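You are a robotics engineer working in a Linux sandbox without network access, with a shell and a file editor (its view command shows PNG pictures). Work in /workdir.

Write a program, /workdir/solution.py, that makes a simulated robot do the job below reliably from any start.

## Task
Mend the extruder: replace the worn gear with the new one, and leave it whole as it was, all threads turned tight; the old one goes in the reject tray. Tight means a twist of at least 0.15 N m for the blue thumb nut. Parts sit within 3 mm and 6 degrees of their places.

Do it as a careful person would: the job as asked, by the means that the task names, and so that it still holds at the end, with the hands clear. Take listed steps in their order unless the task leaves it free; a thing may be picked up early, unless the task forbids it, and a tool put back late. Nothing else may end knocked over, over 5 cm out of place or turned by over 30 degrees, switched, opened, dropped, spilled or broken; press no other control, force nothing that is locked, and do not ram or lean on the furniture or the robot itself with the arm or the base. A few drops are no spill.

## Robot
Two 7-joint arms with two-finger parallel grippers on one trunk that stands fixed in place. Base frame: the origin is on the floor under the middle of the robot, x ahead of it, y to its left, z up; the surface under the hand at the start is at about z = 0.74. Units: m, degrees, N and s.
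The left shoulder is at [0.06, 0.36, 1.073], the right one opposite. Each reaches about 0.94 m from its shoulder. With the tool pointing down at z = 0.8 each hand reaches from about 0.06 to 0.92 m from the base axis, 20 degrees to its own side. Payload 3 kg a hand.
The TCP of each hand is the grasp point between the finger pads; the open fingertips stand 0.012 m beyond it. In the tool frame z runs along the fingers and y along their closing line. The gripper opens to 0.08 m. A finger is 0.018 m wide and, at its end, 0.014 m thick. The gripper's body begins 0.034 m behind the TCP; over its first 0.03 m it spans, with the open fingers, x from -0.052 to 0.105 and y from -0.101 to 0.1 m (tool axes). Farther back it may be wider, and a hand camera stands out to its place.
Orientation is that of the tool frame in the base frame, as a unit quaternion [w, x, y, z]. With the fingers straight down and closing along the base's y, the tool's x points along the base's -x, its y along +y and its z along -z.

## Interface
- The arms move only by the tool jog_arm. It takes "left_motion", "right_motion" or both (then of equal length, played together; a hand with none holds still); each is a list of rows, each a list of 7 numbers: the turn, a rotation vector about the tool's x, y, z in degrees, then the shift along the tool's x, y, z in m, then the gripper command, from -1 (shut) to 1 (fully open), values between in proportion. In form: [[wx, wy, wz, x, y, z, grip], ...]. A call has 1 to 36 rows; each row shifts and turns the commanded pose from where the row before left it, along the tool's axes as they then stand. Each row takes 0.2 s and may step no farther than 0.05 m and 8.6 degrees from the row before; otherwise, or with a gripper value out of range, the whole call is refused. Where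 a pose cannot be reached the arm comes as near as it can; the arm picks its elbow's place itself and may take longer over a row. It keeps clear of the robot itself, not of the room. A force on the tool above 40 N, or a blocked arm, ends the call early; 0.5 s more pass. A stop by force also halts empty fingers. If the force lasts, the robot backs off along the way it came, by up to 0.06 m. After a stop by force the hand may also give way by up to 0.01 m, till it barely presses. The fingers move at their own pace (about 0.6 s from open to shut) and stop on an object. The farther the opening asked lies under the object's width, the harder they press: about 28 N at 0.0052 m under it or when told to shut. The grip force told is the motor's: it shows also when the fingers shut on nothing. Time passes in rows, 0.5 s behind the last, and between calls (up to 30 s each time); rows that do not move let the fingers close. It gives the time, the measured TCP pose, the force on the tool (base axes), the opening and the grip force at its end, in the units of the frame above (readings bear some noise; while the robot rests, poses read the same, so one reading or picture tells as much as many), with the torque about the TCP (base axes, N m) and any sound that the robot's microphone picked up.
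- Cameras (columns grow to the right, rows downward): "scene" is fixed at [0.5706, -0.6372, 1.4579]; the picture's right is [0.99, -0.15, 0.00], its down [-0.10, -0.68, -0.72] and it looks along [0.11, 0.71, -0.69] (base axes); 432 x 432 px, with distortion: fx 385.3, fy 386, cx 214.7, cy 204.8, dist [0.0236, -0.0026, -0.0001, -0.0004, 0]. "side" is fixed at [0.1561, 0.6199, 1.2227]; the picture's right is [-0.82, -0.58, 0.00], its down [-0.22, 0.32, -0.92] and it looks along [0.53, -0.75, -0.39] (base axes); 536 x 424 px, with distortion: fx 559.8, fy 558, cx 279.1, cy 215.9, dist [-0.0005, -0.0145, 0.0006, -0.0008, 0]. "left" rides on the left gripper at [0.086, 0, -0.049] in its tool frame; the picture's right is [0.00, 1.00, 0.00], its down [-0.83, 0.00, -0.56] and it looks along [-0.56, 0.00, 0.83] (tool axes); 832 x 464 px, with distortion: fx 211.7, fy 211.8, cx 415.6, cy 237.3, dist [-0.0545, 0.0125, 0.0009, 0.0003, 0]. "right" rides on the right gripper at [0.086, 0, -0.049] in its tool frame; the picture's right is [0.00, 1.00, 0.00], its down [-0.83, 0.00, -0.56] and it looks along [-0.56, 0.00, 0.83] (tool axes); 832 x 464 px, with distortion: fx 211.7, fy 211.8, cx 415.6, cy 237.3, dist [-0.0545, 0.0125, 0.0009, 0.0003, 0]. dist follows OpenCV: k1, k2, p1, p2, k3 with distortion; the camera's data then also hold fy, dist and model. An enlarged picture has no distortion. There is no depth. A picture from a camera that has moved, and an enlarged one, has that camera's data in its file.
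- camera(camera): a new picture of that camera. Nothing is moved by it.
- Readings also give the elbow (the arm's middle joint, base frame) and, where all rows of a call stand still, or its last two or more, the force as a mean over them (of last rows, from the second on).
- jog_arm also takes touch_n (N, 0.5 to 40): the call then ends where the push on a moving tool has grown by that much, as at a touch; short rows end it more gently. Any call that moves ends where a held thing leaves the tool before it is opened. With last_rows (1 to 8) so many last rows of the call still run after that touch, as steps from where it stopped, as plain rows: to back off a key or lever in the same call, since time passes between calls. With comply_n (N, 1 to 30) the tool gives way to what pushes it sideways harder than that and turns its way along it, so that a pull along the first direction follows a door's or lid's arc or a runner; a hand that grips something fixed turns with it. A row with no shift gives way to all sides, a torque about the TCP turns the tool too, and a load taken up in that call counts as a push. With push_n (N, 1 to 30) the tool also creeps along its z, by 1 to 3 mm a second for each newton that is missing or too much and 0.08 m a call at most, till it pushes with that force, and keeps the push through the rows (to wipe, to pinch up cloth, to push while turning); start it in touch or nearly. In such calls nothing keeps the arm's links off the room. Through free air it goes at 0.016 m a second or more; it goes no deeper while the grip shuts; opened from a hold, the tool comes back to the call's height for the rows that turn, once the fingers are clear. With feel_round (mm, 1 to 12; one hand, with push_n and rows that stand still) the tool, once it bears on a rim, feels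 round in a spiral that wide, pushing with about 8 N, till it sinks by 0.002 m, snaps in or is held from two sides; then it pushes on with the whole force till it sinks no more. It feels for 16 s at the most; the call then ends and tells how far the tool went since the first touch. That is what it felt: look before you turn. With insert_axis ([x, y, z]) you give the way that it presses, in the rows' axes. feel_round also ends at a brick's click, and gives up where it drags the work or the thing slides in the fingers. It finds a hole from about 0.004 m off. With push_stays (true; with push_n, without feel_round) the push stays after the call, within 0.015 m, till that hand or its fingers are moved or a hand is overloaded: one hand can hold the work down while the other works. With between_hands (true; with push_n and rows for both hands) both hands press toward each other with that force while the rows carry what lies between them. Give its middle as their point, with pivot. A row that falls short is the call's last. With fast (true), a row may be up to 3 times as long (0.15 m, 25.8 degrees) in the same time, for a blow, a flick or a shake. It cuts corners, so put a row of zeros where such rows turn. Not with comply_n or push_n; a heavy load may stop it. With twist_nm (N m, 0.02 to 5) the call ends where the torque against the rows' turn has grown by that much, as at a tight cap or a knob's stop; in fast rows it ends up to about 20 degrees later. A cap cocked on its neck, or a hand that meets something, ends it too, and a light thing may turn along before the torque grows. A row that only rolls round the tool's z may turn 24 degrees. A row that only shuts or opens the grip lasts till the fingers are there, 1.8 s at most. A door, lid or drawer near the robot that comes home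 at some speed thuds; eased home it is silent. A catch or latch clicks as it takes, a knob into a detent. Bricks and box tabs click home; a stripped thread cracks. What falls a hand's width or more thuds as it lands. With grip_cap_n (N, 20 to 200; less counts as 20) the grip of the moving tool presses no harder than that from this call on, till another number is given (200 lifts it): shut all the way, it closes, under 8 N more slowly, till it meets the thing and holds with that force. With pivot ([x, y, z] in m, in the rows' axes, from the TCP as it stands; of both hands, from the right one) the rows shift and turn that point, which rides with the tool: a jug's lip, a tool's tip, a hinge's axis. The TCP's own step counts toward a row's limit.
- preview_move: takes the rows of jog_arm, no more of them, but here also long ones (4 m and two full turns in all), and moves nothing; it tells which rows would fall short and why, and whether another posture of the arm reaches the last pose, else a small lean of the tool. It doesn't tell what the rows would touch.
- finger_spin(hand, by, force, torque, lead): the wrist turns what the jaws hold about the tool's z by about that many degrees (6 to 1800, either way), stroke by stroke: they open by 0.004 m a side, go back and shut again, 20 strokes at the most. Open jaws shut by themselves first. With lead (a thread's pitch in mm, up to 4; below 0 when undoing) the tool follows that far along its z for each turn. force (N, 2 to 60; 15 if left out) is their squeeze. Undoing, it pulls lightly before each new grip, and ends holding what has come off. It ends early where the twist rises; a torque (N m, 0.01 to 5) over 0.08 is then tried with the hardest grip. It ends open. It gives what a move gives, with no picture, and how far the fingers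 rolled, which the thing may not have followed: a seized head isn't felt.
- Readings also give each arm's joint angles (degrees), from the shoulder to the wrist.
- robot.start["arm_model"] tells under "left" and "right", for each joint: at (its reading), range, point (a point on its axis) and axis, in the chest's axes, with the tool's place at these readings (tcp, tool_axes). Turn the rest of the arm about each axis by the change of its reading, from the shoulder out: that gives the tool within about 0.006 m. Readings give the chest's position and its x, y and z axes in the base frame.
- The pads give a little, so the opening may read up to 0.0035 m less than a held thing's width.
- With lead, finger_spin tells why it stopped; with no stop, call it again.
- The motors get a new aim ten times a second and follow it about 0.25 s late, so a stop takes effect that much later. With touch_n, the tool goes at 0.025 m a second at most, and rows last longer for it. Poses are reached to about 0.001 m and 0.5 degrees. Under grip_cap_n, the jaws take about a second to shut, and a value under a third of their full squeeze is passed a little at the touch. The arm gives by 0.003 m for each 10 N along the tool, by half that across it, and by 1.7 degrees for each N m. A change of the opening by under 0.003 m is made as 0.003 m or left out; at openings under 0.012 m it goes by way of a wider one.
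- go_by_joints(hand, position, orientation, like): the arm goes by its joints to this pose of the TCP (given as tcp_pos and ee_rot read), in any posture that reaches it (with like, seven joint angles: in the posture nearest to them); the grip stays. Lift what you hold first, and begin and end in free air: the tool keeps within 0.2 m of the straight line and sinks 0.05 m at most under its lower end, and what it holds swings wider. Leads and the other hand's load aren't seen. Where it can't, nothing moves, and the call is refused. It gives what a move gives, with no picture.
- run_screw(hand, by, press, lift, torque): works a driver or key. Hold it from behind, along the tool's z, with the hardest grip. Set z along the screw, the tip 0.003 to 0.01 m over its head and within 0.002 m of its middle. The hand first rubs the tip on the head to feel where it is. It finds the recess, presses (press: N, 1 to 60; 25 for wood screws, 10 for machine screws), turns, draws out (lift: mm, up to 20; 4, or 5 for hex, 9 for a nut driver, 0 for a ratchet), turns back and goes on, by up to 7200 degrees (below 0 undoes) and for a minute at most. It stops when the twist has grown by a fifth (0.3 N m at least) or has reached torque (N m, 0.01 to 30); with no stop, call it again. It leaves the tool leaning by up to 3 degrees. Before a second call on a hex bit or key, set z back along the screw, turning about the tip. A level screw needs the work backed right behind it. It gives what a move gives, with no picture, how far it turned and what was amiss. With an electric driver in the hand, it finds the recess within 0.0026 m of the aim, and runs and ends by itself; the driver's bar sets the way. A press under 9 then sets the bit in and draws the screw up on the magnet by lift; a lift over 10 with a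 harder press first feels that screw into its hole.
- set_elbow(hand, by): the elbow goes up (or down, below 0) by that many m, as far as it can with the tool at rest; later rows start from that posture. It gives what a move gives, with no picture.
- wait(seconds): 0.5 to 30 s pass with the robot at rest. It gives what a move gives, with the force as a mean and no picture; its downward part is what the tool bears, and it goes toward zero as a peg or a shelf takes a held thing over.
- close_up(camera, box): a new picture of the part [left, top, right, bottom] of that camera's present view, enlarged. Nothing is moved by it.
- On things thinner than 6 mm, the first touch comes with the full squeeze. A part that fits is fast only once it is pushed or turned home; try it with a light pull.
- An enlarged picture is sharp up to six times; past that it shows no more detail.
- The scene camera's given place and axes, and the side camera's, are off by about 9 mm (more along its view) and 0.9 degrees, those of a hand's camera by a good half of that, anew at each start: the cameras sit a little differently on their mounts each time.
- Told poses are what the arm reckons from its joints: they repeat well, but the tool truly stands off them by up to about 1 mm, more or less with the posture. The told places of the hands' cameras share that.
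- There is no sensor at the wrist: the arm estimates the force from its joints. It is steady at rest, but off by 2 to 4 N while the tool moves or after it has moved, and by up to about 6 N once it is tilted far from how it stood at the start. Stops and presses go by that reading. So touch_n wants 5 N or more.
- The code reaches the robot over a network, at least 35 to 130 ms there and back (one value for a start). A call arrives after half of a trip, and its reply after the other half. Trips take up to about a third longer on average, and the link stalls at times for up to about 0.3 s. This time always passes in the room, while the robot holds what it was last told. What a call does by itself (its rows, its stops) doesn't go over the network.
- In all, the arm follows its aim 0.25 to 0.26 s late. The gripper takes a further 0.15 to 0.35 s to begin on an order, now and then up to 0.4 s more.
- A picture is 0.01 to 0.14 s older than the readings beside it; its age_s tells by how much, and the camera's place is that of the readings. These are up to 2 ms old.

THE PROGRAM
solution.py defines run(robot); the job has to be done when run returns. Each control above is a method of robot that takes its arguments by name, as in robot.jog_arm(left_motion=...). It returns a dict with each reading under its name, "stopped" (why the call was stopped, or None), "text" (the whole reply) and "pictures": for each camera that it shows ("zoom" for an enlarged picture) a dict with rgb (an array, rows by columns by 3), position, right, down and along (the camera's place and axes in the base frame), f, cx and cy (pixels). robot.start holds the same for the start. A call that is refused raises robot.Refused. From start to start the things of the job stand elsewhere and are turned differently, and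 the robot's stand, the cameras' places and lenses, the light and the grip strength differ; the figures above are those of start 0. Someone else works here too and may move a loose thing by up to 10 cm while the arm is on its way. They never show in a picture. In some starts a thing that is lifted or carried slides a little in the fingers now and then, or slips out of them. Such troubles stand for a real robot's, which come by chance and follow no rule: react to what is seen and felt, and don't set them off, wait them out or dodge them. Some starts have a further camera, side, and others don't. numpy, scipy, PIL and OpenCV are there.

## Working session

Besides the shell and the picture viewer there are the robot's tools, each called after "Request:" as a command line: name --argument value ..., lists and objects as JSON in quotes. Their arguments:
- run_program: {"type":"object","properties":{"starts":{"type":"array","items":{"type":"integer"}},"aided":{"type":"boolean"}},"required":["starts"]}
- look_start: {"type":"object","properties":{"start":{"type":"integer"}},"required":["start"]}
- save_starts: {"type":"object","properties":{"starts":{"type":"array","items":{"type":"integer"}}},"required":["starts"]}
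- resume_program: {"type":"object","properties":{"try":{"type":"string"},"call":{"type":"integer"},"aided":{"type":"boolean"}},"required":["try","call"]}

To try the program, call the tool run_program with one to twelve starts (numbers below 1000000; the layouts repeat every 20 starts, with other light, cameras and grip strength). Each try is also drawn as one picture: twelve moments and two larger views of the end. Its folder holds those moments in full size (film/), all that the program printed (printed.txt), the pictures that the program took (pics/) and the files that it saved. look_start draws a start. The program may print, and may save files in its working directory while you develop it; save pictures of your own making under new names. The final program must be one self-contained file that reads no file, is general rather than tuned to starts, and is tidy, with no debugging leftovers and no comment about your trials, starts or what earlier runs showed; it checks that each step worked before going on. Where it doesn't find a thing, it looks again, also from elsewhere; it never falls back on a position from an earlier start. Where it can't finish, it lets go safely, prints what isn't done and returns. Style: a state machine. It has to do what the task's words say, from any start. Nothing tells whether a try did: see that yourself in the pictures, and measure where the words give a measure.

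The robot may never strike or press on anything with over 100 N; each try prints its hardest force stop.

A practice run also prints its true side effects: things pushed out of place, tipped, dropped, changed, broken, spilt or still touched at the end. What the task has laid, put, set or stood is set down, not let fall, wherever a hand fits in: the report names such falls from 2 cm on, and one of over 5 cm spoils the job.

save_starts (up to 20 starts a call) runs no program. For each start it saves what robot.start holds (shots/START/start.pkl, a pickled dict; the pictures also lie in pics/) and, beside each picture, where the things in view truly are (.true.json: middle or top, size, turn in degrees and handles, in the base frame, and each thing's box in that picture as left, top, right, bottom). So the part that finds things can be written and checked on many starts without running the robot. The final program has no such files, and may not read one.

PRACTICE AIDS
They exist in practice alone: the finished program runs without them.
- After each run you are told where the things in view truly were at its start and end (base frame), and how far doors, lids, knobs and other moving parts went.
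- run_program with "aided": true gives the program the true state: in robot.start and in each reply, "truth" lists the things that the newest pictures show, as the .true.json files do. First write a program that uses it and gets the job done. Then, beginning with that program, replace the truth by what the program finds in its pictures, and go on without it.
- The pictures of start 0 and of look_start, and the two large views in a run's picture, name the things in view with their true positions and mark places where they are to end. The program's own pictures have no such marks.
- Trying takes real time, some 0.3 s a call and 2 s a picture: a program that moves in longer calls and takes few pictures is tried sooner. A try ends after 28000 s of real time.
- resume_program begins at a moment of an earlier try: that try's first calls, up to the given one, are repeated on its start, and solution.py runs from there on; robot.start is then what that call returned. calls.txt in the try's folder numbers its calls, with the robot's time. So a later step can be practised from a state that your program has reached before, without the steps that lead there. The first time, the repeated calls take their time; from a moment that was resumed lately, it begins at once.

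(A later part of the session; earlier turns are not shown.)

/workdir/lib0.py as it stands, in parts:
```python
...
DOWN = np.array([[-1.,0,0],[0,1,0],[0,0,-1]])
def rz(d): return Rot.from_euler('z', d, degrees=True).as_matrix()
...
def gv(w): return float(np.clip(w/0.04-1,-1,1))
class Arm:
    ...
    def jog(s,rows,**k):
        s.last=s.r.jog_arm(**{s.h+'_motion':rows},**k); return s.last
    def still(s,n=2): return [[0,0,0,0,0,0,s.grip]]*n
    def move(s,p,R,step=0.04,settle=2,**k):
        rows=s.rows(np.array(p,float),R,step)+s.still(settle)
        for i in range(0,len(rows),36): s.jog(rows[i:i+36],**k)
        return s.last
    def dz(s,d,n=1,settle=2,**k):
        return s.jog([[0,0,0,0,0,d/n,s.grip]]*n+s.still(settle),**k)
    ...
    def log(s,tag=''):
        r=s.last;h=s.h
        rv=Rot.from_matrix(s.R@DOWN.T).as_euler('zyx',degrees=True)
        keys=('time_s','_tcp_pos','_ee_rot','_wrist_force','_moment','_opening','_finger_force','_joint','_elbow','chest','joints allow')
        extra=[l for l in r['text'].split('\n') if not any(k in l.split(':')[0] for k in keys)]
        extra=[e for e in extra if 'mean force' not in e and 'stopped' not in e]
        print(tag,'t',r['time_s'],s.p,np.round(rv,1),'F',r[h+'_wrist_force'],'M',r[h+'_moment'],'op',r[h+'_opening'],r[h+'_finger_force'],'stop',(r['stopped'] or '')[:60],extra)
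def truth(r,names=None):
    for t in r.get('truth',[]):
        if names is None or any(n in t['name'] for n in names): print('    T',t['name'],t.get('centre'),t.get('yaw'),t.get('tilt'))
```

```bash
cd /workdir; cat > ex2.py <<'E'
import json
RL=rz(-90)@DOWN
RR=rz(90)@DOWN
LOG=[]
def roll_rows(L,deg,lead=0,step=24):
    n=int(np.ceil(abs(deg)/step))
    return [[0,0,deg/n,0,0,lead*deg/360/n,L.grip]]*n
def tr(r,name,near=None):
    c=[t for t in r['truth'] if t['name']==name]
    if near is not None: c.sort(key=lambda t:np.linalg.norm(np.array(t['centre'])[:2]-near[:2]))
    return np.array(c[0]['centre']) if c else None
def zoom(L,p,half,tag):
    R=L.R; cam=L.p+R@np.array([0.086,0,-0.049]); d=R.T@(np.array(p)-cam)
    z=d@[-0.56,0,0.83]; u=415.6+211.7*d[1]/z; v=237.3+211.7*(d@[-0.83,0,-0.56])/z
    h=211.7*half/z; w=h*1.79
    box=[int(max(0,u-w)),int(max(0,v-h)),int(min(832,u+w)),int(min(464,v+h))]
    r=L.r.close_up(camera=L.h,box=box); keep(L,r,'zoom',tag); return r
def wide(L,tag):
    r=L.r.camera(camera=L.h); keep(L,r,L.h,tag); return r
def keep(L,r,key,tag):
    L.last=r
    d=dict(r['pictures'][key]); d.update(tag=tag,hand=L.h,tcp=L.p,R=L.R,opening=r[L.h+'_opening'],truth=r.get('truth'))
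    LOG.append(d); pickle.dump(d,open('shot%03d.pkl'%len(LOG),'wb'))
def fine(L,p,R,step=0.04):
    L.move(p,R,step,settle=0)
    for i in range(2):
        if np.linalg.norm(L.p-p)<0.0004: break
        L.move(p,R,settle=0)
def grip(L,w):
    L.grip=gv(w); L.jog(L.still(1))
def setdown(L,xy,h,w,name,R=RL,z0=0.748):
    L.move([*xy,0.885],R,settle=0); L.log('over '+name)
    L.move([*xy,z0+h+0.004],R,settle=0)
    L.dz(0.008,4,0,touch_n=5); L.log('set '+name)
    grip(L,w+0.012)
    L.dz(-0.04,1,0); r=zoom(L,[*xy,0.755],0.03 if name!='extruder cover' else 0.07,'parked '+name); truth(r,[name])
    L.move([*xy,0.885],R,settle=0)
def pick(L,name,xy,h,w):
    L.grip=gv(w+0.016)
    L.move([*xy,0.885],RL,settle=0)
    L.move([*xy,0.80],RL,settle=0)
    r=zoom(L,[*xy,0.755],0.03 if name!='extruder cover' else 0.07,'pick '+name)
    p=tr(r,name,np.array(xy))
    fine(L,np.array([p[0],p[1],0.748+h]),RL,0.02)
    grip(L,0); L.log('picked '+name)
    L.move([*p[:2],0.885],RL,settle=0); L.log('lifted'); truth(L.last,[name])
def run(robot):
    L=Arm(robot,'left'); Rr=Arm(robot,'right')
    r=Rr.move([0.45,-0.40,1.10],DOWN,settle=0); L.last=r
    L.move([0.56,0.15,1.05],DOWN,settle=0)
    r=wide(L,'survey')
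    c=tr(r,'extruder body')*[1,1,0]; tray=tr(r,'reject tray'); ng=tr(r,'new gear')
    for yaw,off in ((30,[0,0,0.90]),(-90,[0.04,0.03,0.95]),(-210,[0,0,0.90]),(-90,[0,0,0.90])):
        L.move(c+off,rz(yaw)@DOWN,settle=1); L.log('cal')
        zoom(L,c+[0,0,0.83],0.065,'cal')
    spots={'feed wheel':c[:2]+[-0.11,0.13],'n0':c[:2]+[-0.04,0.13],'n1':c[:2]+[0.03,0.13],'extruder cover':c[:2]+[-0.10,0.31] ,'ball bearing':c[:2]+[-0.04,0.17]}
    # wheel
    L.grip=gv(0.046); fine(L,c+[0,0,0.854],RL,0.02); grip(L,0); L.log('wheel')
    L.dz(-0.016,8,0); L.log('pulled'); L.move(c+[0,0,0.885],RL,settle=0); zoom(L,L.p-[0,0,0.02],0.04,'held wheel')
    setdown(L,spots['feed wheel'],0.013,0.030,'feed wheel')
    for k,s in enumerate((1,-1)):
        L.grip=gv(0.034)
        L.move(c+[0,0,0.90],RL,settle=1); r=zoom(L,c+[0,0,0.83],0.065,'station')
        c=tr(r,'extruder body')*[1,1,0]
        n=c+[0,0.046*s,0]
        L.move(n+[0,0,0.87],RL,settle=0); L.jog(roll_rows(L,120))
        fine(L,n+[0,0,0.8478],rz(-210)@DOWN,0.02); L.log('at nut')
        for i in range(8):
            L.grip=-1; rows=L.still(1)+roll_rows(L,-288,0.001)
            if i<5:
                L.grip=gv(0.034); rows+=L.still(1)+roll_rows(L,288); L.jog(rows); L.log('stroke')
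            else:
                L.jog(rows); z=L.p[2]; L.log('stroke'); L.dz(-0.003,2,0); L.log('pull')
                if L.p[2]-z>0.0015: break
                L.jog([[0,0,0,0,0,0.003,-1]]+[[0,0,0,0,0,0,gv(0.034)]]+[[0,0,24,0,0,0,gv(0.034)]]*12)
        L.move(n+[0,0,0.885],L.R,settle=0); L.jog(roll_rows(L,168)); L.move(n+[0,0,0.885],RL,settle=0)
        r=zoom(L,L.p-[0,0,0.02],0.04,'held nut'); truth(r,['nut','body'])
        setdown(L,spots['n%d'%k],0.0138,0.024,'blue thumb nut')
    for name,z,w,h in (('extruder cover',0.839,0.036,0.013),('ball bearing',0.831,0.022,0.013)):
        L.grip=gv(w+0.014)
        L.move(c+[0,0,0.90],RL,settle=1); r=zoom(L,c+[0,0,0.83],0.065,'station')
        c=tr(r,'extruder body')*[1,1,0]
        fine(L,c+[0,0,z],RL,0.02); grip(L,0); L.log(name)
        for i in range(3): L.dz(-0.003,2,0); L.log('pull')
        L.move(c+[0,0,0.885],RL,0.01,settle=0); L.log('out'); r=zoom(L,L.p-[0,0,0.02],0.04 if w<0.03 else 0.07,'held '+name); truth(r,[name,'body'])
        setdown(L,spots[name],h,w,name)
    L.move(c+[0,0,0.90],RL,settle=1); r=zoom(L,c+[0,0,0.83],0.065,'station')
    c=tr(r,'extruder body')*[1,1,0]
    L.move(c+[0,0.3,0.95],RL,settle=0)
    Rr.last=L.last; Rr.grip=gv(0.032)
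    Rr.move(c+[0,0,0.90],RR,settle=1); Rr.log('right'); r=zoom(Rr,c+[0,0,0.83],0.065,'station')
    fine(Rr,c+[0,0,0.8225],RR,0.02); zoom(Rr,Rr.p,0.03,'at gear'); grip(Rr,0); Rr.log('worn')
    for i in range(4): Rr.dz(-0.003,2,0); Rr.log('pull')
    Rr.move(c+[0,0,0.885],RR,0.01,settle=0); Rr.log('out'); r=zoom(Rr,Rr.p-[0,0,0.02],0.04,'held worn'); truth(r,['gear','body'])
    Rr.move([*tray[:2],0.885],RR,settle=0); wide(Rr,'tray')
    setdown(Rr,tray[:2],0.0205,0.018,'worn gear',RR,0.752)
    Rr.move([0.45,-0.40,1.10],RR,settle=0); L.last=Rr.last
    for name,xy,z,w,h in (('new gear',ng[:2],0.8225,0.018,0.0205),('ball bearing',spots['ball bearing'],0.831,0.022,0.013),('extruder cover',spots['extruder cover'],0.839,0.036,0.013)):
        pick(L,name,xy,h,w)
        L.move(c+[0,0,0.885],RL,settle=0); r=zoom(L,c+[0,0,0.84],0.065,'before '+name); truth(r,[name,'body'])
        c=tr(r,'extruder body')*[1,1,0]
        fine(L,c+[0,0,0.851+h+0.003],RL); L.log('above')
        d=L.p[2]-z+0.004
        L.dz(d,int(d/0.004),0,touch_n=8); L.log('insert'); truth(L.last,[name,'body'])
        L.dz(0.003,2,0); L.log('press'); truth(L.last,[name,'body'])
        L.dz(-0.003,1,0); grip(L,w+0.012)
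        L.move(c+[0,0,0.90],RL,0.03,settle=1); r=zoom(L,c+[0,0,0.83],0.065,'station'); truth(r,[name,'body'])
    pick(L,'feed wheel',spots['feed wheel'],0.013,0.03)
    L.move(c+[0,0,0.885],RL,settle=0); r=zoom(L,c+[0,0,0.84],0.065,'before wheel')
    c=tr(r,'extruder body')*[1,1,0]
    fine(L,c+[0,0,0.867],RL); L.log('above')
    L.dz(0.016,8,0,touch_n=6); L.log('insert'); truth(L.last,['wheel'])
    for i in range(5): L.dz(0.0015,1,0); L.log('press'); truth(L.last,['wheel'])
    L.dz(-0.0075,1,0); L.log('relax'); grip(L,0.045); L.move(c+[0,0,0.90],RL,0.03,settle=1); r=zoom(L,c+[0,0,0.83],0.065,'station'); truth(r)
E
cat lib0.py ex2.py > solution.py
```

```text
(no output)
```

Request:
run_program --starts '[0,8]' --aided true

```text
start 0: the program crashed; ended at 3 s after 3 calls; force stops 0; side effects: none; picture: runs/009_start0/film.png
truly, at the start (base frame, m): new gear middle [0.693, 0.276, 0.756], turned 31.0 degrees; extruder cover middle [0.685, 0.0, 0.83], turned -90.0 degrees; blue thumb nut middle [0.685, 0.046, 0.841], turned -90.0 degrees; blue thumb nut middle [0.685, -0.046, 0.841], turned -90.0 degrees; feed wheel middle [0.685, 0.0, 0.848], turned -90.0 degrees; worn gear middle [0.685, 0.0, 0.81], turned -90.0 degrees; scrap top [0.615, -0.24, 0.752], turned -90.0 degrees; reject tray middle [0.615, -0.24, 0.76], turned -90.0 degrees; extruder body middle [0.685, 0.0, 0.799], turned -90.0 degrees; extruder parts board middle [0.685, 0.0, 0.748], turned -90.0 degrees
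truly, at the end (base frame, m): new gear middle [0.693, 0.276, 0.756], turned 31.0 degrees; extruder cover middle [0.685, 0.0, 0.83], turned -90.0 degrees; blue thumb nut middle [0.685, 0.046, 0.841], turned -90.0 degrees; blue thumb nut middle [0.685, -0.046, 0.841], turned -90.0 degrees; feed wheel middle [0.685, 0.0, 0.848], turned -90.0 degrees; worn gear middle [0.685, 0.0, 0.81], turned -90.0 degrees; scrap top [0.615, -0.24, 0.752], turned -90.0 degrees; extruder body middle [0.685, 0.0, 0.799], turned -90.0 degrees; extruder parts board middle [0.685, 0.0, 0.748], turned -90.0 degrees; reject tray middle [0.615, -0.24, 0.76], turned -90.0 degrees
Traceback (most recent call last):
  File "solution.py", line 98, in run
    r=wide(L,'survey')
  File "solution.py", line 66, in wide
    r=L.r.camera(camera=L.h); keep(L,r,L.h,tag); return r
                              ~~~~^^^^^^^^^^^^^
  File "solution.py", line 69, in keep
    d=dict(r['pictures'][key]); d.update(tag=tag,hand=L.h,tcp=L.p,R=L.R,opening=r[L.h+'_opening'],truth=r.get('truth'))
                                                              ^^^
  File "solution.py", line 15, in p
    def p(s): return np.array(s.last[s.h+'_tcp_pos'])
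                              ~~~~~~^^^^^^^^^^^^^^^^
KeyError: 'left_tcp_pos'

start 8: the program crashed; ended at 4 s after 3 calls; force stops 0; side effects: none; picture: runs/009_start8/film.png
truly, at the start (base frame, m): new gear middle [0.47, 0.343, 0.756], turned 92.0 degrees; extruder cover middle [0.485, 0.1, 0.83], turned -90.0 degrees; blue thumb nut middle [0.485, 0.146, 0.841], turned -90.0 degrees; blue thumb nut middle [0.485, 0.054, 0.841], turned -90.0 degrees; feed wheel middle [0.485, 0.1, 0.848], turned -90.0 degrees; worn gear middle [0.485, 0.1, 0.81], turned -90.0 degrees; scrap top [0.468, -0.035, 0.752], turned -164.0 degrees; reject tray middle [0.468, -0.035, 0.76], turned -164.0 degrees; extruder body middle [0.485, 0.1, 0.799], turned -90.0 degrees; extruder parts board middle [0.485, 0.1, 0.748], turned -90.0 degrees
truly, at the end (base frame, m): new gear middle [0.47, 0.343, 0.756], turned 92.0 degrees; extruder cover middle [0.485, 0.1, 0.83], turned -90.0 degrees; blue thumb nut middle [0.485, 0.146, 0.841], turned -90.0 degrees; blue thumb nut middle [0.485, 0.054, 0.841], turned -90.0 degrees; feed wheel middle [0.485, 0.1, 0.848], turned -90.0 degrees; worn gear middle [0.485, 0.1, 0.81], turned -90.0 degrees; scrap top [0.468, -0.035, 0.752], turned -164.0 degrees; extruder body middle [0.485, 0.1, 0.799], turned -90.0 degrees; extruder parts board middle [0.485, 0.1, 0.748], turned -90.0 degrees; extruder leaflet middle [0.804, 0.042, 0.873], turned -81.0 degrees; reject tray middle [0.468, -0.035, 0.76], turned -164.0 degrees; yellow cloth middle [0.659, -0.531, 0.761], its own corners [[0.602, -0.595, 0.741], [0.577, -0.528, 0.741], [0.732, -0.54, 0.741], [0.708, -0.645, 0.742]], 24% lying open
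Traceback (most recent call last):
  File "solution.py", line 98, in run
    r=wide(L,'survey')
  File "solution.py", line 66, in wide
    r=L.r.camera(camera=L.h); keep(L,r,L.h,tag); return r
                              ~~~~^^^^^^^^^^^^^
  File "solution.py", line 69, in keep
    d=dict(r['pictures'][key]); d.update(tag=tag,hand=L.h,tcp=L.p,R=L.R,opening=r[L.h+'_opening'],truth=r.get('truth'))
                                                              ^^^
  File "solution.py", line 15, in p
    def p(s): return np.array(s.last[s.h+'_tcp_pos'])
                              ~~~~~~^^^^^^^^^^^^^^^^
KeyError: 'left_tcp_pos'
```

```bash
cd /workdir; ls runs
```

```text
002_start0
003_start0
004_start0
005_start0
006_start0
007_start0
008_start0
009_start0
009_start8
```

```bash
cd /workdir; sed -i 's/^    L.last=r\n    d=dict//' ex2.py; python3 - <<'E'
s=open('/workdir/ex2.py').read()
s=s.replace("    L.last=r\n    d=dict","    L.last={**L.last,**r}\n    d=dict").replace("opening=r[L.h+'_opening']","opening=L.last[L.h+'_opening']")
open('/workdir/ex2.py','w').write(s)
import pickle,numpy as np
from scipy.spatial.transform import Rotation as Rot
np.set_printoptions(precision=4,suppress=True,linewidth=200)
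for s in range(8):
    d=pickle.load(open(f'/workdir/shots/{s}/start.pkl','rb'))
    for h in ('left','right'):
        q=d[h+'_ee_rot'];R=Rot.from_quat([*q[1:],q[0]]).as_matrix();p=d['pictures'][h]
        print(s,h,R.T@(p['position']-d[h+'_tcp_pos']),R.T@p['right'],R.T@p['along'],p['f'],p['cx'],p['cy'],p['rgb'].shape,p['dist'])
E
cat lib0.py ex2.py > solution.py
```

```text
0 left [ 0.0859  0.0004 -0.0489] [-0.001   1.     -0.0018] [-0.5613  0.001   0.8276] 211.7 415.6 237.3 (464, 832, 3) [-0.0545  0.0125  0.0009  0.0003  0.    ]
0 right [ 0.0852  0.0011 -0.048 ] [ 0.001   1.     -0.0017] [-0.5617  0.0019  0.8274] 211.7 415.6 237.3 (464, 832, 3) [-0.0545  0.0125  0.0009  0.0003  0.    ]
1 left [ 0.0863 -0.0001 -0.049 ] [-0.0014  1.     -0.0012] [-0.5629  0.0002  0.8266] 211.7 415.6 237.3 (464, 832, 3) [-0.0545  0.0125  0.0009  0.0003  0.    ]
1 right [ 0.0863 -0.001  -0.0486] [-0.0009  1.     -0.0004] [-0.5631 -0.0002  0.8264] 211.7 415.6 237.3 (464, 832, 3) [-0.0545  0.0125  0.0009  0.0003  0.    ]
2 left [ 0.0858 -0.0001 -0.049 ] [0.0001 1.     0.0002] [-0.5607 -0.0001  0.8281] 211.7 415.6 237.3 (464, 832, 3) [-0.0545  0.0125  0.0009  0.0003  0.    ]
2 right [ 0.0851  0.001  -0.0482] [-0.0012  1.      0.0002] [-0.5603 -0.0008  0.8283] 211.7 415.6 237.3 (464, 832, 3) [-0.0545  0.0125  0.0009  0.0003  0.    ]
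3 left [ 0.0858 -0.0001 -0.0492] [-0.0011  1.     -0.0001] [-0.5623 -0.0005  0.827 ] 211.7 415.6 237.3 (464, 832, 3) [-0.0545  0.0125  0.0009  0.0003  0.    ]
3 right [ 0.0847  0.0003 -0.0486] [-0.0002  1.      0.0008] [-0.5635 -0.0008  0.8262] 211.7 415.6 237.3 (464, 832, 3) [-0.0545  0.0125  0.0009  0.0003  0.    ]
4 left [ 0.0862  0.     -0.0489] [-0.0008  1.     -0.0019] [-0.5615  0.0011  0.8274] 211.7 415.6 237.3 (464, 832, 3) [-0.0545  0.0125  0.0009  0.0003  0.    ]
4 right [ 0.0862 -0.0012 -0.0484] [ 0.      1.     -0.0019] [-0.5607  0.0017  0.8281] 211.7 415.6 237.3 (464, 832, 3) [-0.0545  0.0125  0.0009  0.0003  0.    ]
5 left [ 0.0861  0.0001 -0.0488] [0.0005 1.     0.0002] [-0.5632  0.0001  0.8263] 211.7 415.6 237.3 (464, 832, 3) [-0.0545  0.0125  0.0009  0.0003  0.    ]
5 right [ 0.0876  0.0002 -0.0481] [-0.0008  1.     -0.0003] [-0.5634 -0.0001  0.8262] 211.7 415.6 237.3 (464, 832, 3) [-0.0545  0.0125  0.0009  0.0003  0.    ]
6 left [ 0.0859  0.0003 -0.0487] [-0.0007  1.     -0.0002] [-0.5638 -0.0001  0.826 ] 211.7 415.6 237.3 (464, 832, 3) [-0.0545  0.0125  0.0009  0.0003  0.    ]
6 right [ 0.0873  0.     -0.0485] [-0.0006  1.     -0.0003] [-0.563  -0.0001  0.8264] 211.7 415.6 237.3 (464, 832, 3) [-0.0545  0.0125  0.0009  0.0003  0.    ]
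7 left [ 0.0859  0.     -0.049 ] [0.0008 1.     0.0008] [-0.5631 -0.0002  0.8264] 211.7 415.6 237.3 (464, 832, 3) [-0.0545  0.0125  0.0009  0.0003  0.    ]
7 right [ 0.0863  0.0009 -0.0483] [-0.0012  1.     -0.0005] [-0.5625 -0.0003  0.8268] 211.7 415.6 237.3 (464, 832, 3) [-0.0545  0.0125  0.0009  0.0003  0.    ]
```

Request:
run_program --starts '[0,8]' --aided true

```text
start 0: the program ran to its end; ended at 309 s after 215 calls; force stops 0; side effects: none; picture: runs/010_start0/film.png
truly, at the start (base frame, m): new gear middle [0.693, 0.276, 0.756], turned 31.0 degrees; extruder cover middle [0.685, 0.0, 0.83], turned -90.0 degrees; blue thumb nut middle [0.685, 0.046, 0.841], turned -90.0 degrees; blue thumb nut middle [0.685, -0.046, 0.841], turned -90.0 degrees; feed wheel middle [0.685, 0.0, 0.848], turned -90.0 degrees; worn gear middle [0.685, 0.0, 0.81], turned -90.0 degrees; scrap top [0.615, -0.24, 0.752], turned -90.0 degrees; reject tray middle [0.615, -0.24, 0.76], turned -90.0 degrees; extruder body middle [0.685, 0.0, 0.799], turned -90.0 degrees; extruder parts board middle [0.685, 0.0, 0.748], turned -90.0 degrees
truly, at the end (base frame, m): new gear middle [0.685, 0.0, 0.81], turned 31.0 degrees; extruder cover middle [0.685, -0.001, 0.83], turned -90.0 degrees; blue thumb nut middle [0.646, 0.13, 0.755], turned -44.0 degrees; blue thumb nut middle [0.716, 0.131, 0.755], turned -44.0 degrees; feed wheel middle [0.685, 0.0, 0.849], turned -77.0 degrees; worn gear middle [0.615, -0.24, 0.76], turned -90.0 degrees; scrap top [0.615, -0.24, 0.752], turned -90.0 degrees; extruder body middle [0.685, 0.0, 0.799], turned -90.0 degrees; extruder parts board middle [0.685, 0.0, 0.748], turned -90.0 degrees; reject tray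 middle [0.615, -0.24, 0.76], turned -90.0 degrees; extruder leaflet middle [1.055, -0.058, 0.873], turned -89.0 degrees
 0.0003 0.8433] [-89.8  -0.3   0.2] F [-3.2, 3.7, 5.2] M [0.1, 0.08, 0.2] op 0.0354 28.0 stop  []
    T extruder cover [0.685, -0.001, 0.83] -90.0 0
    T extruder body [0.685, 0.0, 0.799] -90.0 0
    T extruder cover [0.685, -0.001, 0.83] -90.0 0
    T extruder body [0.685, 0.0, 0.799] -90.0 0
picked feed wheel t 292.6 [0.5739 0.1313 0.7605] [-90.2  -0.2  -0.4] F [0.2, 1.7, 0.8] M [-0.21, -0.03, 0.07] op 0.0292 28.0 stop  []
lifted t 293.9 [0.574  0.1313 0.8847] [-90.1  -0.1   0.1] F [-1.7, 1.3, -2.3] M [-0.28, -0.2, -0.07] op 0.0286 27.8 stop  []
    T feed wheel [0.574, 0.131, 0.879] -78.0 0
above t 298.1 [ 0.6849 -0.0005  0.8661] [-89.8   0.3   0.2] F [-1.2, 0.9, -0.4] M [-0.19, -0.04, 0.08] op 0.0286 27.9 stop  []
insert t 299.8 [ 0.6852 -0.0001  0.8621] [-89.8   0.2   0.2] F [-0.6, 0.6, -0.2] M [-0.13, -0.03, 0.1] op 0.0286 28.3 stop stopped in row 5 (left hand): the force on the tool changed  []
    T feed wheel [0.685, 0.0, 0.857] -77.0 1
press t 300.6 [ 0.6852 -0.0001  0.8621] [-89.8   0.2   0.2] F [-0.7, 0.7, 2.1] M [-0.12, -0.01, 0.1] op 0.0286 28.4 stop  []
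    T feed wheel [0.685, 0.0, 0.857] -77.0 1
press t 301.4 [ 0.6852 -0.0001  0.862 ] [-89.8   0.1   0.2] F [-1.9, 1.7, 5.7] M [-0.13, 0.01, 0.09] op 0.0286 28.0 stop  []
    T feed wheel [0.685, 0.0, 0.857] -77.0 1
press t 302.2 [ 0.6852 -0.0001  0.862 ] [-89.8   0.1   0.2] F [-2.6, 2.0, 7.5] M [-0.1, 0.03, 0.1] op 0.0286 27.7 stop  []
    T feed wheel [0.685, 0.0, 0.857] -77.0 1
press t 303.7 [ 0.6851 -0.0001  0.8558] [-89.7   0.2   0.3] F [-0.5, 5.6, -2.8] M [-0.22, -0.09, 0.03] op 0.0286 28.0 stop  []
    T feed wheel [0.685, 0.0, 0.85] -77.0 1
press t 304.5 [ 0.6851 -0.0001  0.8558] [-89.7   0.2   0.3] F [-0.7, 5.9, -1.4] M [-0.22, -0.09, 0.03] op 0.0286 27.7 stop  []
    T feed wheel [0.685, 0.0, 0.85] -77.0 1
relax t 305.3 [ 0.6848 -0.      0.862 ] [-89.8   0.3   0.3] F [0.0, 4.9, -4.0] M [-0.05, -0.02, -0.03] op 0.0286 28.0 stop  []
    T new gear [0.685, 0.0, 0.81] 31.0 0
    T ball bearing [0.685, 0.0, 0.821] -91.0 0
    T extruder cover [0.685, -0.001, 0.83] -90.0 0
    T blue thumb nut [0.646, 0.13, 0.755] -44.0 0
    T blue thumb nut [0.716, 0.131, 0.755] -44.0 0
    T feed wheel [0.685, 0.0, 0.849] -77.0 0
    T worn gear [0.615, -0.24, 0.76] -90.0 0
    T scrap None -90.0 None
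    T extruder body [0.685, 0.0, 0.799] -90.0 0
    T extruder parts board [0.685, 0.0, 0.748] -90.0 0
    T reject tray [0.615, -0.24, 0.76] -90.0 0
    T extruder leaflet [1.055, -0.058, 0.873] -89.0 0

start 8: the program ran to its end; ended at 310 s after 221 calls; force stops 0; side effects: none; picture: runs/010_start8/film.png
truly, at the start (base frame, m): new gear middle [0.47, 0.343, 0.756], turned 92.0 degrees; extruder cover middle [0.485, 0.1, 0.83], turned -90.0 degrees; blue thumb nut middle [0.485, 0.146, 0.841], turned -90.0 degrees; blue thumb nut middle [0.485, 0.054, 0.841], turned -90.0 degrees; feed wheel middle [0.485, 0.1, 0.848], turned -90.0 degrees; worn gear middle [0.485, 0.1, 0.81], turned -90.0 degrees; scrap top [0.468, -0.035, 0.752], turned -164.0 degrees; reject tray middle [0.468, -0.035, 0.76], turned -164.0 degrees; extruder body middle [0.485, 0.1, 0.799], turned -90.0 degrees; extruder parts board middle [0.485, 0.1, 0.748], turned -90.0 degrees
truly, at the end (base frame, m): new gear middle [0.484, 0.101, 0.81], turned 93.0 degrees; extruder cover middle [0.484, 0.101, 0.83], turned -91.0 degrees; blue thumb nut middle [0.445, 0.228, 0.755], turned -44.0 degrees; blue thumb nut middle [0.515, 0.229, 0.755], turned -45.0 degrees; feed wheel middle [0.484, 0.101, 0.849], turned -107.0 degrees; worn gear middle [0.468, -0.036, 0.76], turned -90.0 degrees; scrap top [0.468, -0.035, 0.752], turned -163.0 degrees; extruder body middle [0.484, 0.101, 0.799], turned -90.0 degrees; extruder parts board middle [0.485, 0.1, 0.748], turned -90.0 degrees; reject tray middle [0.468, -0.035, 0.76], turned -163.0 degrees; extruder leaflet middle [0.804, 0.042, 0.873], turned -81.0 degrees; yellow cloth middle [0.659, -0.531, 0.761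], its own corners [[0.602, -0.595, 0.741], [0.577, -0.528, 0.741], [0.732, -0.54, 0.741], [0.708, -0.645, 0.742]], 24% lying open
] op 0.0357 37.1 stop  []
    T extruder cover [0.484, 0.101, 0.83] -91.0 0
    T extruder body [0.484, 0.101, 0.799] -90.0 0
    T extruder cover [0.484, 0.101, 0.83] -91.0 0
    T extruder body [0.484, 0.101, 0.799] -90.0 0
picked feed wheel t 294.5 [0.3744 0.2309 0.761 ] [-89.7  -0.3   0. ] F [-1.1, 0.0, 0.0] M [-0.03, -0.15, 0.08] op 0.0287 37.4 stop  []
lifted t 295.9 [0.3748 0.2297 0.8852] [-90.1   0.2   0. ] F [-0.9, -0.7, -1.5] M [0.0, -0.11, -0.16] op 0.0287 36.4 stop  []
    T feed wheel [0.375, 0.229, 0.88] -109.0 3
above t 300.1 [0.4848 0.101  0.867 ] [-89.6   0.2  -0. ] F [-0.7, 2.8, 1.9] M [-0.62, -0.08, -0.14] op 0.0287 37.2 stop  []
insert t 302.5 [0.4845 0.1009 0.855 ] [-89.6   0.2  -0. ] F [-2.0, 1.5, 3.9] M [-0.41, -0.17, -0.12] op 0.0287 36.5 stop stopped in row 8 (left hand): the force on the tool changed  []
    T feed wheel [0.484, 0.101, 0.849] -108.0 2
press t 303.3 [0.4846 0.1009 0.8548] [-89.6   0.   -0. ] F [-2.0, 1.6, 5.5] M [-0.4, -0.17, -0.12] op 0.0287 36.6 stop  []
    T feed wheel [0.484, 0.101, 0.849] -108.0 2
press t 304.1 [0.4846 0.101  0.8537] [-89.6  -0.2   0. ] F [-3.4, 2.5, 10.5] M [-0.33, -0.23, -0.15] op 0.0284 37.3 stop  []
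    T feed wheel [0.484, 0.101, 0.849] -107.0 2
press t 304.9 [0.4846 0.1009 0.8534] [-89.6  -0.2   0. ] F [-4.3, 2.9, 12.6] M [-0.33, -0.23, -0.14] op 0.0284 36.7 stop  []
    T feed wheel [0.484, 0.101, 0.849] -107.0 1
press t 305.6 [0.4847 0.1009 0.8532] [-89.6  -0.2   0. ] F [-5.1, 3.6, 15.6] M [-0.34, -0.2, -0.14] op 0.0284 36.5 stop  []
    T feed wheel [0.484, 0.101, 0.848] -107.0 1
press t 306.4 [0.4845 0.1009 0.8535] [-89.6  -0.2  -0.1] F [-3.0, 3.7, 17.4] M [-0.33, -0.19, -0.14] op 0.0284 36.9 stop  []
    T feed wheel [0.484, 0.101, 0.848] -107.0 1
relax t 307.2 [0.4841 0.1012 0.8542] [-89.6   0.2  -0. ] F [0.4, 1.3, 2.8] M [-0.3, -0.15, -0.12] op 0.0284 37.1 stop  []
    T new gear [0.484, 0.101, 0.81] 93.0 0
    T ball bearing [0.484, 0.101, 0.821] -93.0 0
    T extruder cover [0.484, 0.101, 0.83] -91.0 0
    T blue thumb nut [0.445, 0.228, 0.755] -44.0 0
    T blue thumb nut [0.515, 0.229, 0.755] -45.0 0
    T feed wheel [0.484, 0.101, 0.849] -107.0 0
    T worn gear [0.468, -0.036, 0.76] -90.0 0
    T scrap None -163.0 None
    T extruder body [0.484, 0.101, 0.799] -90.0 0
    T extruder parts board [0.485, 0.1, 0.748] -90.0 0
    T reject tray [0.468, -0.035, 0.76] -163.0 0
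    T extruder leaflet [0.804, 0.042, 0.873] -81.0 0
    T yellow cloth [0.659, -0.531, 0.761] None None
```

```bash
cd /workdir; ls runs
```

```text
002_start0
003_start0
004_start0
005_start0
006_start0
007_start0
008_start0
009_start0
009_start8
010_start0
010_start8
```

```bash
cd /workdir; grep -v -e '^cal' -e '^over' runs/010_start8/printed.txt | sed 's/ stop  \[\]//; s/stopped in row \([0-9]*\) (.* hand): the force on the tool changed/TOUCH \1/; s/M \[[^]]*\] //' | cut -c1-170 | head -120; ls runs/010_start8 | head -60 | tr '\n' ' '
```

```text
wheel t 22.7 [0.4856 0.0995 0.8541] [-90.    0.2  -0. ] F [1.4, 0.9, 1.1] op 0.029 37.1
pulled t 24.9 [0.4842 0.0998 0.8703] [-90.    0.3  -0. ] F [0.0, 0.7, -0.9] op 0.029 36.9 stop  ['heard: pop']
set feed wheel t 30.0 [0.3757 0.23   0.7618] [-89.8   0.1  -0.2] F [-0.8, 2.4, 1.0] op 0.0287 36.9 stop TOUCH 4  []
    T feed wheel [0.375, 0.231, 0.755] -109.0 0
at nut t 40.1 [0.4844 0.1466 0.848 ] [150.2   0.   -0.1] F [-1.1, 1.2, 1.5] op 0.0336 0.1
stroke t 46.5 [0.4842 0.1463 0.8496] [149.4  -0.2  -0.1] F [0.5, 0.4, 0.2] op 0.0342 0.0
stroke t 52.9 [0.485  0.1465 0.8506] [149.6   0.   -0.1] F [-1.6, 0.7, 1.1] op 0.0336 0.0
stroke t 59.3 [0.4841 0.1466 0.8516] [149.6  -0.1   0.1] F [-1.3, -0.5, -0.2] op 0.0339 0.1
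stroke t 65.7 [0.484  0.1458 0.8529] [149.4  -0.1  -0. ] F [-1.3, -0.3, -1.1] op 0.0339 0.1
stroke t 72.3 [0.4844 0.1466 0.8543] [149.5  -0.1  -0.3] F [-0.7, 0.7, -0.3] op 0.0336 0.0
stroke t 76.0 [0.4848 0.1478 0.8552] [78.1  0.  -0. ] F [-3.9, 4.1, 1.9] op 0.0229 37.1
pull t 77.1 [0.4847 0.1475 0.8556] [78.  -0.   0.2] F [-0.9, 1.7, -7.1] op 0.0229 37.0
stroke t 84.5 [0.4844 0.1474 0.8565] [78.3  0.  -0.3] F [-2.2, 5.2, -0.2] op 0.0226 36.8
pull t 85.5 [0.4846 0.1469 0.8598] [77.9 -0.  -0.4] F [-2.1, 1.1, -0.7] op 0.0226 37.1
    T blue thumb nut [0.485, 0.144, 0.875] -45.0 0
    T blue thumb nut [0.484, 0.056, 0.841] -90.0 0
    T extruder body [0.484, 0.102, 0.799] -90.0 0
set blue thumb nut t 93.0 [0.4454 0.2293 0.7644] [-89.8   0.1  -0.1] F [-2.1, -1.0, 0.8] op 0.0226 37.0 stop TOUCH 3  []
    T blue thumb nut [0.445, 0.228, 0.755] -44.0 0
    T blue thumb nut [0.484, 0.056, 0.841] -90.0 0
at nut t 102.6 [0.4842 0.0559 0.848 ] [150.    0.1  -0.2] F [-1.8, 0.7, -0.4] op 0.0357 0.0
stroke t 109.2 [0.4843 0.0557 0.8497] [149.5  -0.4   0.1] F [-0.8, 0.3, 0.6] op 0.0342 0.1
stroke t 115.6 [0.4844 0.0553 0.8511] [149.5  -0.3   0.3] F [0.0, 0.1, -0.2] op 0.0336 0.1
stroke t 122.0 [0.4842 0.0559 0.8521] [149.9  -0.1   0.1] F [0.1, -0.1, 0.3] op 0.0339 0.1
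stroke t 128.6 [0.4843 0.056  0.8528] [149.7  -0.3  -0.1] F [-1.0, -0.5, 0.1] op 0.0336 0.1
stroke t 135.0 [0.4847 0.0557 0.8543] [150.   -0.3   0.2] F [-0.3, 0.8, 0.4] op 0.0336 0.1
stroke t 138.8 [0.4846 0.0557 0.8553] [78.3 -0.3  0.2] F [-1.5, 0.6, -0.2] op 0.0229 36.9
pull t 139.8 [0.4841 0.0556 0.8554] [78.3 -0.3  0.2] F [-0.6, -0.3, -7.8] op 0.0229 37.5
stroke t 147.1 [0.4846 0.0557 0.8564] [78.6  0.  -0. ] F [-1.6, 1.0, -0.4] op 0.0226 37.1
pull t 148.1 [0.4842 0.0558 0.8589] [78.2 -0.   0.2] F [-0.8, 2.3, -0.3] op 0.0226 36.8
    T blue thumb nut [0.445, 0.228, 0.755] -44.0 0
    T blue thumb nut [0.483, 0.056, 0.875] -46.0 0
    T extruder body [0.484, 0.101, 0.799] -90.0 0
set blue thumb nut t 155.8 [0.5154 0.2299 0.7649] [-89.8  -0.1  -0.2] F [-0.7, 1.5, 1.1] op 0.0226 36.9 stop TOUCH 2  []
    T blue thumb nut [0.445, 0.228, 0.755] -44.0 0
    T blue thumb nut [0.515, 0.229, 0.755] -45.0 0
extruder cover t 165.7 [0.4839 0.1009 0.8393] [-89.8   0.2   0.2] F [-0.3, 1.9, 1.0] op 0.0357 36.7
pull t 166.7 [0.4839 0.101  0.8417] [-89.8   0.2   0.2] F [-0.4, 1.9, 0.3] op 0.0357 36.5
pull t 167.7 [0.484  0.1009 0.8452] [-89.8   0.3   0.2] F [-0.4, 1.6, 0.2] op 0.0357 37.0
pull t 168.7 [0.4836 0.101  0.8481] [-89.8   0.2   0.2] F [-1.0, 1.0, 0.2] op 0.0357 36.9
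out t 170.0 [0.4843 0.101  0.8848] [-89.8   0.2   0.1] F [-1.4, 0.8, 0.1] op 0.0357 36.8
    T extruder cover [0.484, 0.101, 0.875] -90.0 0
    T extruder body [0.484, 0.101, 0.799] -90.0 0
set extruder cover t 175.1 [0.3856 0.4098 0.7617] [-90.2  -0.1  -0.1] F [-0.7, -0.4, 1.8] op 0.0357 37.4 stop TOUCH 3  []
    T extruder cover [0.386, 0.41, 0.752] -91.0 0
ball bearing t 185.2 [0.4842 0.1011 0.831 ] [-89.6   0.2  -0. ] F [0.4, 1.4, 1.6] op 0.0209 36.9
pull t 186.2 [0.4839 0.1012 0.8336] [-89.6   0.2  -0. ] F [3.1, -0.2, -0.2] op 0.0209 37.2
pull t 187.2 [0.484  0.1011 0.8366] [-89.6   0.2  -0. ] F [3.0, -0.7, -0.9] op 0.0209 36.3
pull t 188.2 [0.484  0.1011 0.8397] [-89.6   0.   -0. ] F [2.7, -0.1, -0.2] op 0.0209 37.1
out t 189.8 [0.4828 0.101  0.8851] [-90.1   0.2   0. ] F [0.6, 0.0, -0.6] op 0.0209 37.5
    T ball bearing [0.483, 0.101, 0.876] -92.0 2
    T extruder body [0.484, 0.101, 0.799] -90.0 0
set ball bearing t 194.4 [0.446  0.2703 0.7607] [-90.2  -0.2  -0. ] F [0.4, 0.0, 1.1] op 0.0209 36.3 stop TOUCH 4  []
    T ball bearing [0.446, 0.27, 0.751] -92.0 0
right t 205.5 [0.484  0.1012 0.8995] [90.2 -0.1 -0.1] F [1.1, 0.1, 1.9] op 0.0325 0.1
worn t 209.9 [0.4841 0.1011 0.8224] [90.1 -0.2  0.1] F [2.9, -1.0, 0.6] op 0.0171 37.1
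pull t 210.9 [0.4839 0.1009 0.825 ] [90.1 -0.2  0.1] F [3.6, -0.5, -0.4] op 0.0171 36.5
pull t 211.9 [0.484 0.101 0.828] [90.1 -0.2  0.1] F [4.3, 1.0, -1.5] op 0.0171 36.6
pull t 212.9 [0.484  0.101  0.8306] [90.1 -0.2  0.1] F [4.8, 1.5, -1.1] op 0.0171 37.5
pull t 213.9 [0.4839 0.1012 0.8335] [90.1 -0.2  0.1] F [4.2, 0.9, -0.7] op 0.0171 37.5
out t 215.7 [0.4832 0.1009 0.8855] [90.1 -0.2  0.1] F [0.4, 0.4, -0.3] op 0.0171 37.6
    T new gear [0.47, 0.343, 0.756] 92.0 0
    T worn gear [0.483, 0.101, 0.874] -90.0 0
    T extruder body [0.484, 0.101, 0.799] -90.0 0
set worn gear t 220.7 [ 0.4684 -0.0354  0.7715] [90.2 -0.2 -0.1] F [0.2, 0.6, 0.7] op 0.0171 36.9 stop TOUCH 4 []
    T worn gear [0.468, -0.036, 0.76] -90.0 0
picked new gear t 232.0 [0.4701 0.3429 0.7683] [-90.2  -0.    0.3] F [-1.3, -0.9, 0.0] op 0.0171 36.6
lifted t 233.2 [0.4695 0.3433 0.8847] [-90.2  -0.2  -0. ] F [-1.8, 0.2, -2.1] op 0.0171 36.7
    T new gear [0.469, 0.343, 0.873] 92.0 1
    T new gear [0.484, 0.101, 0.873] 92.0 1
    T extruder body [0.484, 0.101, 0.799] -90.0 0
above t 237.7 [0.4842 0.1016 0.8746] [-89.8  -0.   -0.2] F [-0.7, -0.6, 0.8] op 0.0171 36.7
insert t 241.5 [0.4842 0.1011 0.8222] [-89.8   0.   -0. ] F [-0.9, -0.3, 1.4] op 0.0171 37.2 stop TOUCH 14 []
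    T new gear [0.484, 0.101, 0.81] 93.0 0
    T extruder body [0.484, 0.101, 0.799] -90.0 0
press t 242.4 [0.4844 0.1011 0.8222] [-89.8  -0.1  -0.1] F [-0.3, 0.4, 7.2] op 0.0171 37.2
    T new gear [0.484, 0.101, 0.81] 93.0 0
    T extruder body [0.484, 0.101, 0.799] -90.0 0
    T new gear [0.484, 0.101, 0.81] 93.0 0
    T extruder body [0.484, 0.101, 0.799] -90.0 0
picked ball bearing t 252.4 [0.4461 0.2698 0.7603] [-90.   -0.4   0.2] F [-0.8, -0.2, -0.1] op 0.0209 37.2
lifted t 253.8 [0.4459 0.27   0.8847] [-89.8   0.2   0.2] F [0.8, 0.0, -1.2] op 0.0209 36.7
    T ball bearing [0.446, 0.271, 0.876] -92.0 0
    T ball bearing [0.483, 0.101, 0.878] -93.0 1
    T extruder body [0.484, 0.101, 0.799] -90.0 0
above t 257.9 [0.4841 0.1009 0.8676] [-90.3   0.1  -0.1] F [-1.8, 0.6, 0.9] op 0.0209 36.6
insert t 260.7 [0.4845 0.1007 0.8297] [-90.3   0.1  -0.1] F [0.6, -0.2, 2.0] op 0.0209 36.9 stop TOUCH 10 []
    T ball bearing [0.484, 0.101, 0.821] -93.0 0
    T extruder body [0.484, 0.101, 0.799] -90.0 0
press t 261.7 [0.4842 0.1005 0.8297] [-90.3  -0.1  -0.1] F [-1.3, 1.0, 8.9] op 0.0209 37.6
    T ball bearing [0.484, 0.101, 0.821] -93.0 0
    T extruder body [0.484, 0.101, 0.799] -90.0 0
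    T ball bearing [0.484, 0.101, 0.821] -93.0 0
    T extruder body [0.484, 0.101, 0.799] -90.0 0
picked extruder cover t 273.1 [0.3864 0.41   0.7613] [-89.6  -0.2  -0.1] F [-0.7, 0.1, 1.7] op 0.0357 36.8
lifted t 274.5 [0.3852 0.4092 0.8848] [-90.2   0.   -0. ] F [-1.4, 2.6, 0.2] op 0.0357 37.2
    T extruder cover [0.385, 0.409, 0.876] -91.0 1
    T extruder cover [0.484, 0.101, 0.874] -91.0 0
    T extruder body [0.484, 0.101, 0.799] -90.0 0
above t 279.4 [0.4836 0.1017 0.8675] [-90.2  -0.    0.2] F [-1.3, -0.2, 0.5] op 0.0357 36.4
insert t 281.7 [0.4843 0.1012 0.8389] [-90.2  -0.    0.2] F [-1.8, 0.3, 0.4] op 0.0357 36.8 stop TOUCH 8  []
    T extruder cover [0.484, 0.101, 0.83] -91.0 0
    T extruder body [0.484, 0.101, 0.799] -90.0 0
press t 282.7 [0.4842 0.1011 0.8389] [-90.2  -0.1   0.1] F [-4.0, 1.8, 7.8] op 0.0357 37.1
    T extruder cover [0.484, 0.101, 0.83] -91.0 0
    T extruder body [0.484, 0.101, 0.799] -90.0 0
    T extruder cover [0.484, 0.101, 0.83] -91.0 0
    T extruder body [0.484, 0.101, 0.799] -90.0 0
picked feed wheel t 294.5 [0.3744 0.2309 0.761 ] [-89.7  -0.3   0. ] F [-1.1, 0.0, 0.0] op 0.0287 37.4
lifted t 295.9 [0.3748 0.2297 0.8852] [-90.1   0.2   0. ] F [-0.9, -0.7, -1.5] op 0.0287 36.4
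    T feed wheel [0.375, 0.229, 0.88] -109.0 3
above t 300.1 [0.4848 0.101  0.867 ] [-89.6   0.2  -0. ] F [-0.7, 2.8, 1.9] op 0.0287 37.2
insert t 302.5 [0.4845 0.1009 0.855 ] [-89.6   0.2  -0. ] F [-2.0, 1.5, 3.9] op 0.0287 36.5 stop TOUCH 8  []
    T feed wheel [0.484, 0.101, 0.849] -108.0 2
press t 303.3 [0.4846 0.1009 0.8548] [-89.6   0.   -0. ] F [-2.0, 1.6, 5.5] op 0.0287 36.6
    T feed wheel [0.484, 0.101, 0.849] -108.0 2
press t 304.1 [0.4846 0.101  0.8537] [-89.6  -0.2   0. ] F [-3.4, 2.5, 10.5] op 0.0284 37.3
    T feed wheel [0.484, 0.101, 0.849] -107.0 2
press t 304.9 [0.4846 0.1009 0.8534] [-89.6  -0.2   0. ] F [-4.3, 2.9, 12.6] op 0.0284 36.7
    T feed wheel [0.484, 0.101, 0.849] -107.0 1
calls.txt film film.png pics printed.txt shot001.pkl shot002.pkl shot003.pkl shot004.pkl shot005.pkl shot006.pkl shot007.pkl shot008.pkl shot009.pkl shot010.pkl shot011.pkl shot012.pkl shot013.pkl shot014.pkl shot015.pkl shot016.pkl shot017.pkl shot018.pkl shot019.pkl shot020.pkl shot021.pkl shot022.pkl shot023.pkl shot024.pkl shot025.pkl shot026.pkl shot027.pkl shot028.pkl shot029.pkl shot030.pkl shot031.pkl shot032.pkl shot033.pkl shot034.pkl shot035.pkl shot036.pkl shot037.pkl solution.py 
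```

```bash
cd /workdir; cat > sm.py <<'E'
import sys,pickle,glob,numpy as np
from PIL import Image, ImageDraw
def load(run,i): return pickle.load(open(f'runs/{run}/shot{i:03d}.pkl','rb'))
def sheet(ims,tags,out,cols=3,scale=0.75,gamma=0.75):
    w=int(832*scale);h=int(464*scale)
    rows=(len(ims)+cols-1)//cols
    W=Image.new('RGB',(w*cols,h*rows))
    for k,(a,t) in enumerate(zip(ims,tags)):
        a=(255*(a/255.)**gamma).astype(np.uint8)
        i=Image.fromarray(a); i=i.resize((int(i.width*scale),int(i.height*scale)),Image.LANCZOS)
        W.paste(i,((k%cols)*w,(k//cols)*h))
        ImageDraw.Draw(W).text(((k%cols)*w+3,(k//cols)*h+3),t,fill=(255,255,0))
    W.save(out)
if __name__=='__main__':
    run=sys.argv[1]; idx=[int(a) for a in sys.argv[4:]]
    S=[load(run,i) for i in idx]
    sheet([s['rgb'][::-1,::-1] for s in S],[f"{i} {s['tag']}" for i,s in zip(idx,S)],'my/a.png',int(sys.argv[2]),float(sys.argv[3]))
E
python3 sm.py 010_start8 3 0.7 1 2 3 4 5 6 7 8 9 10 14 15 16 17 18 19 20 21
```

```text
(no output)
```

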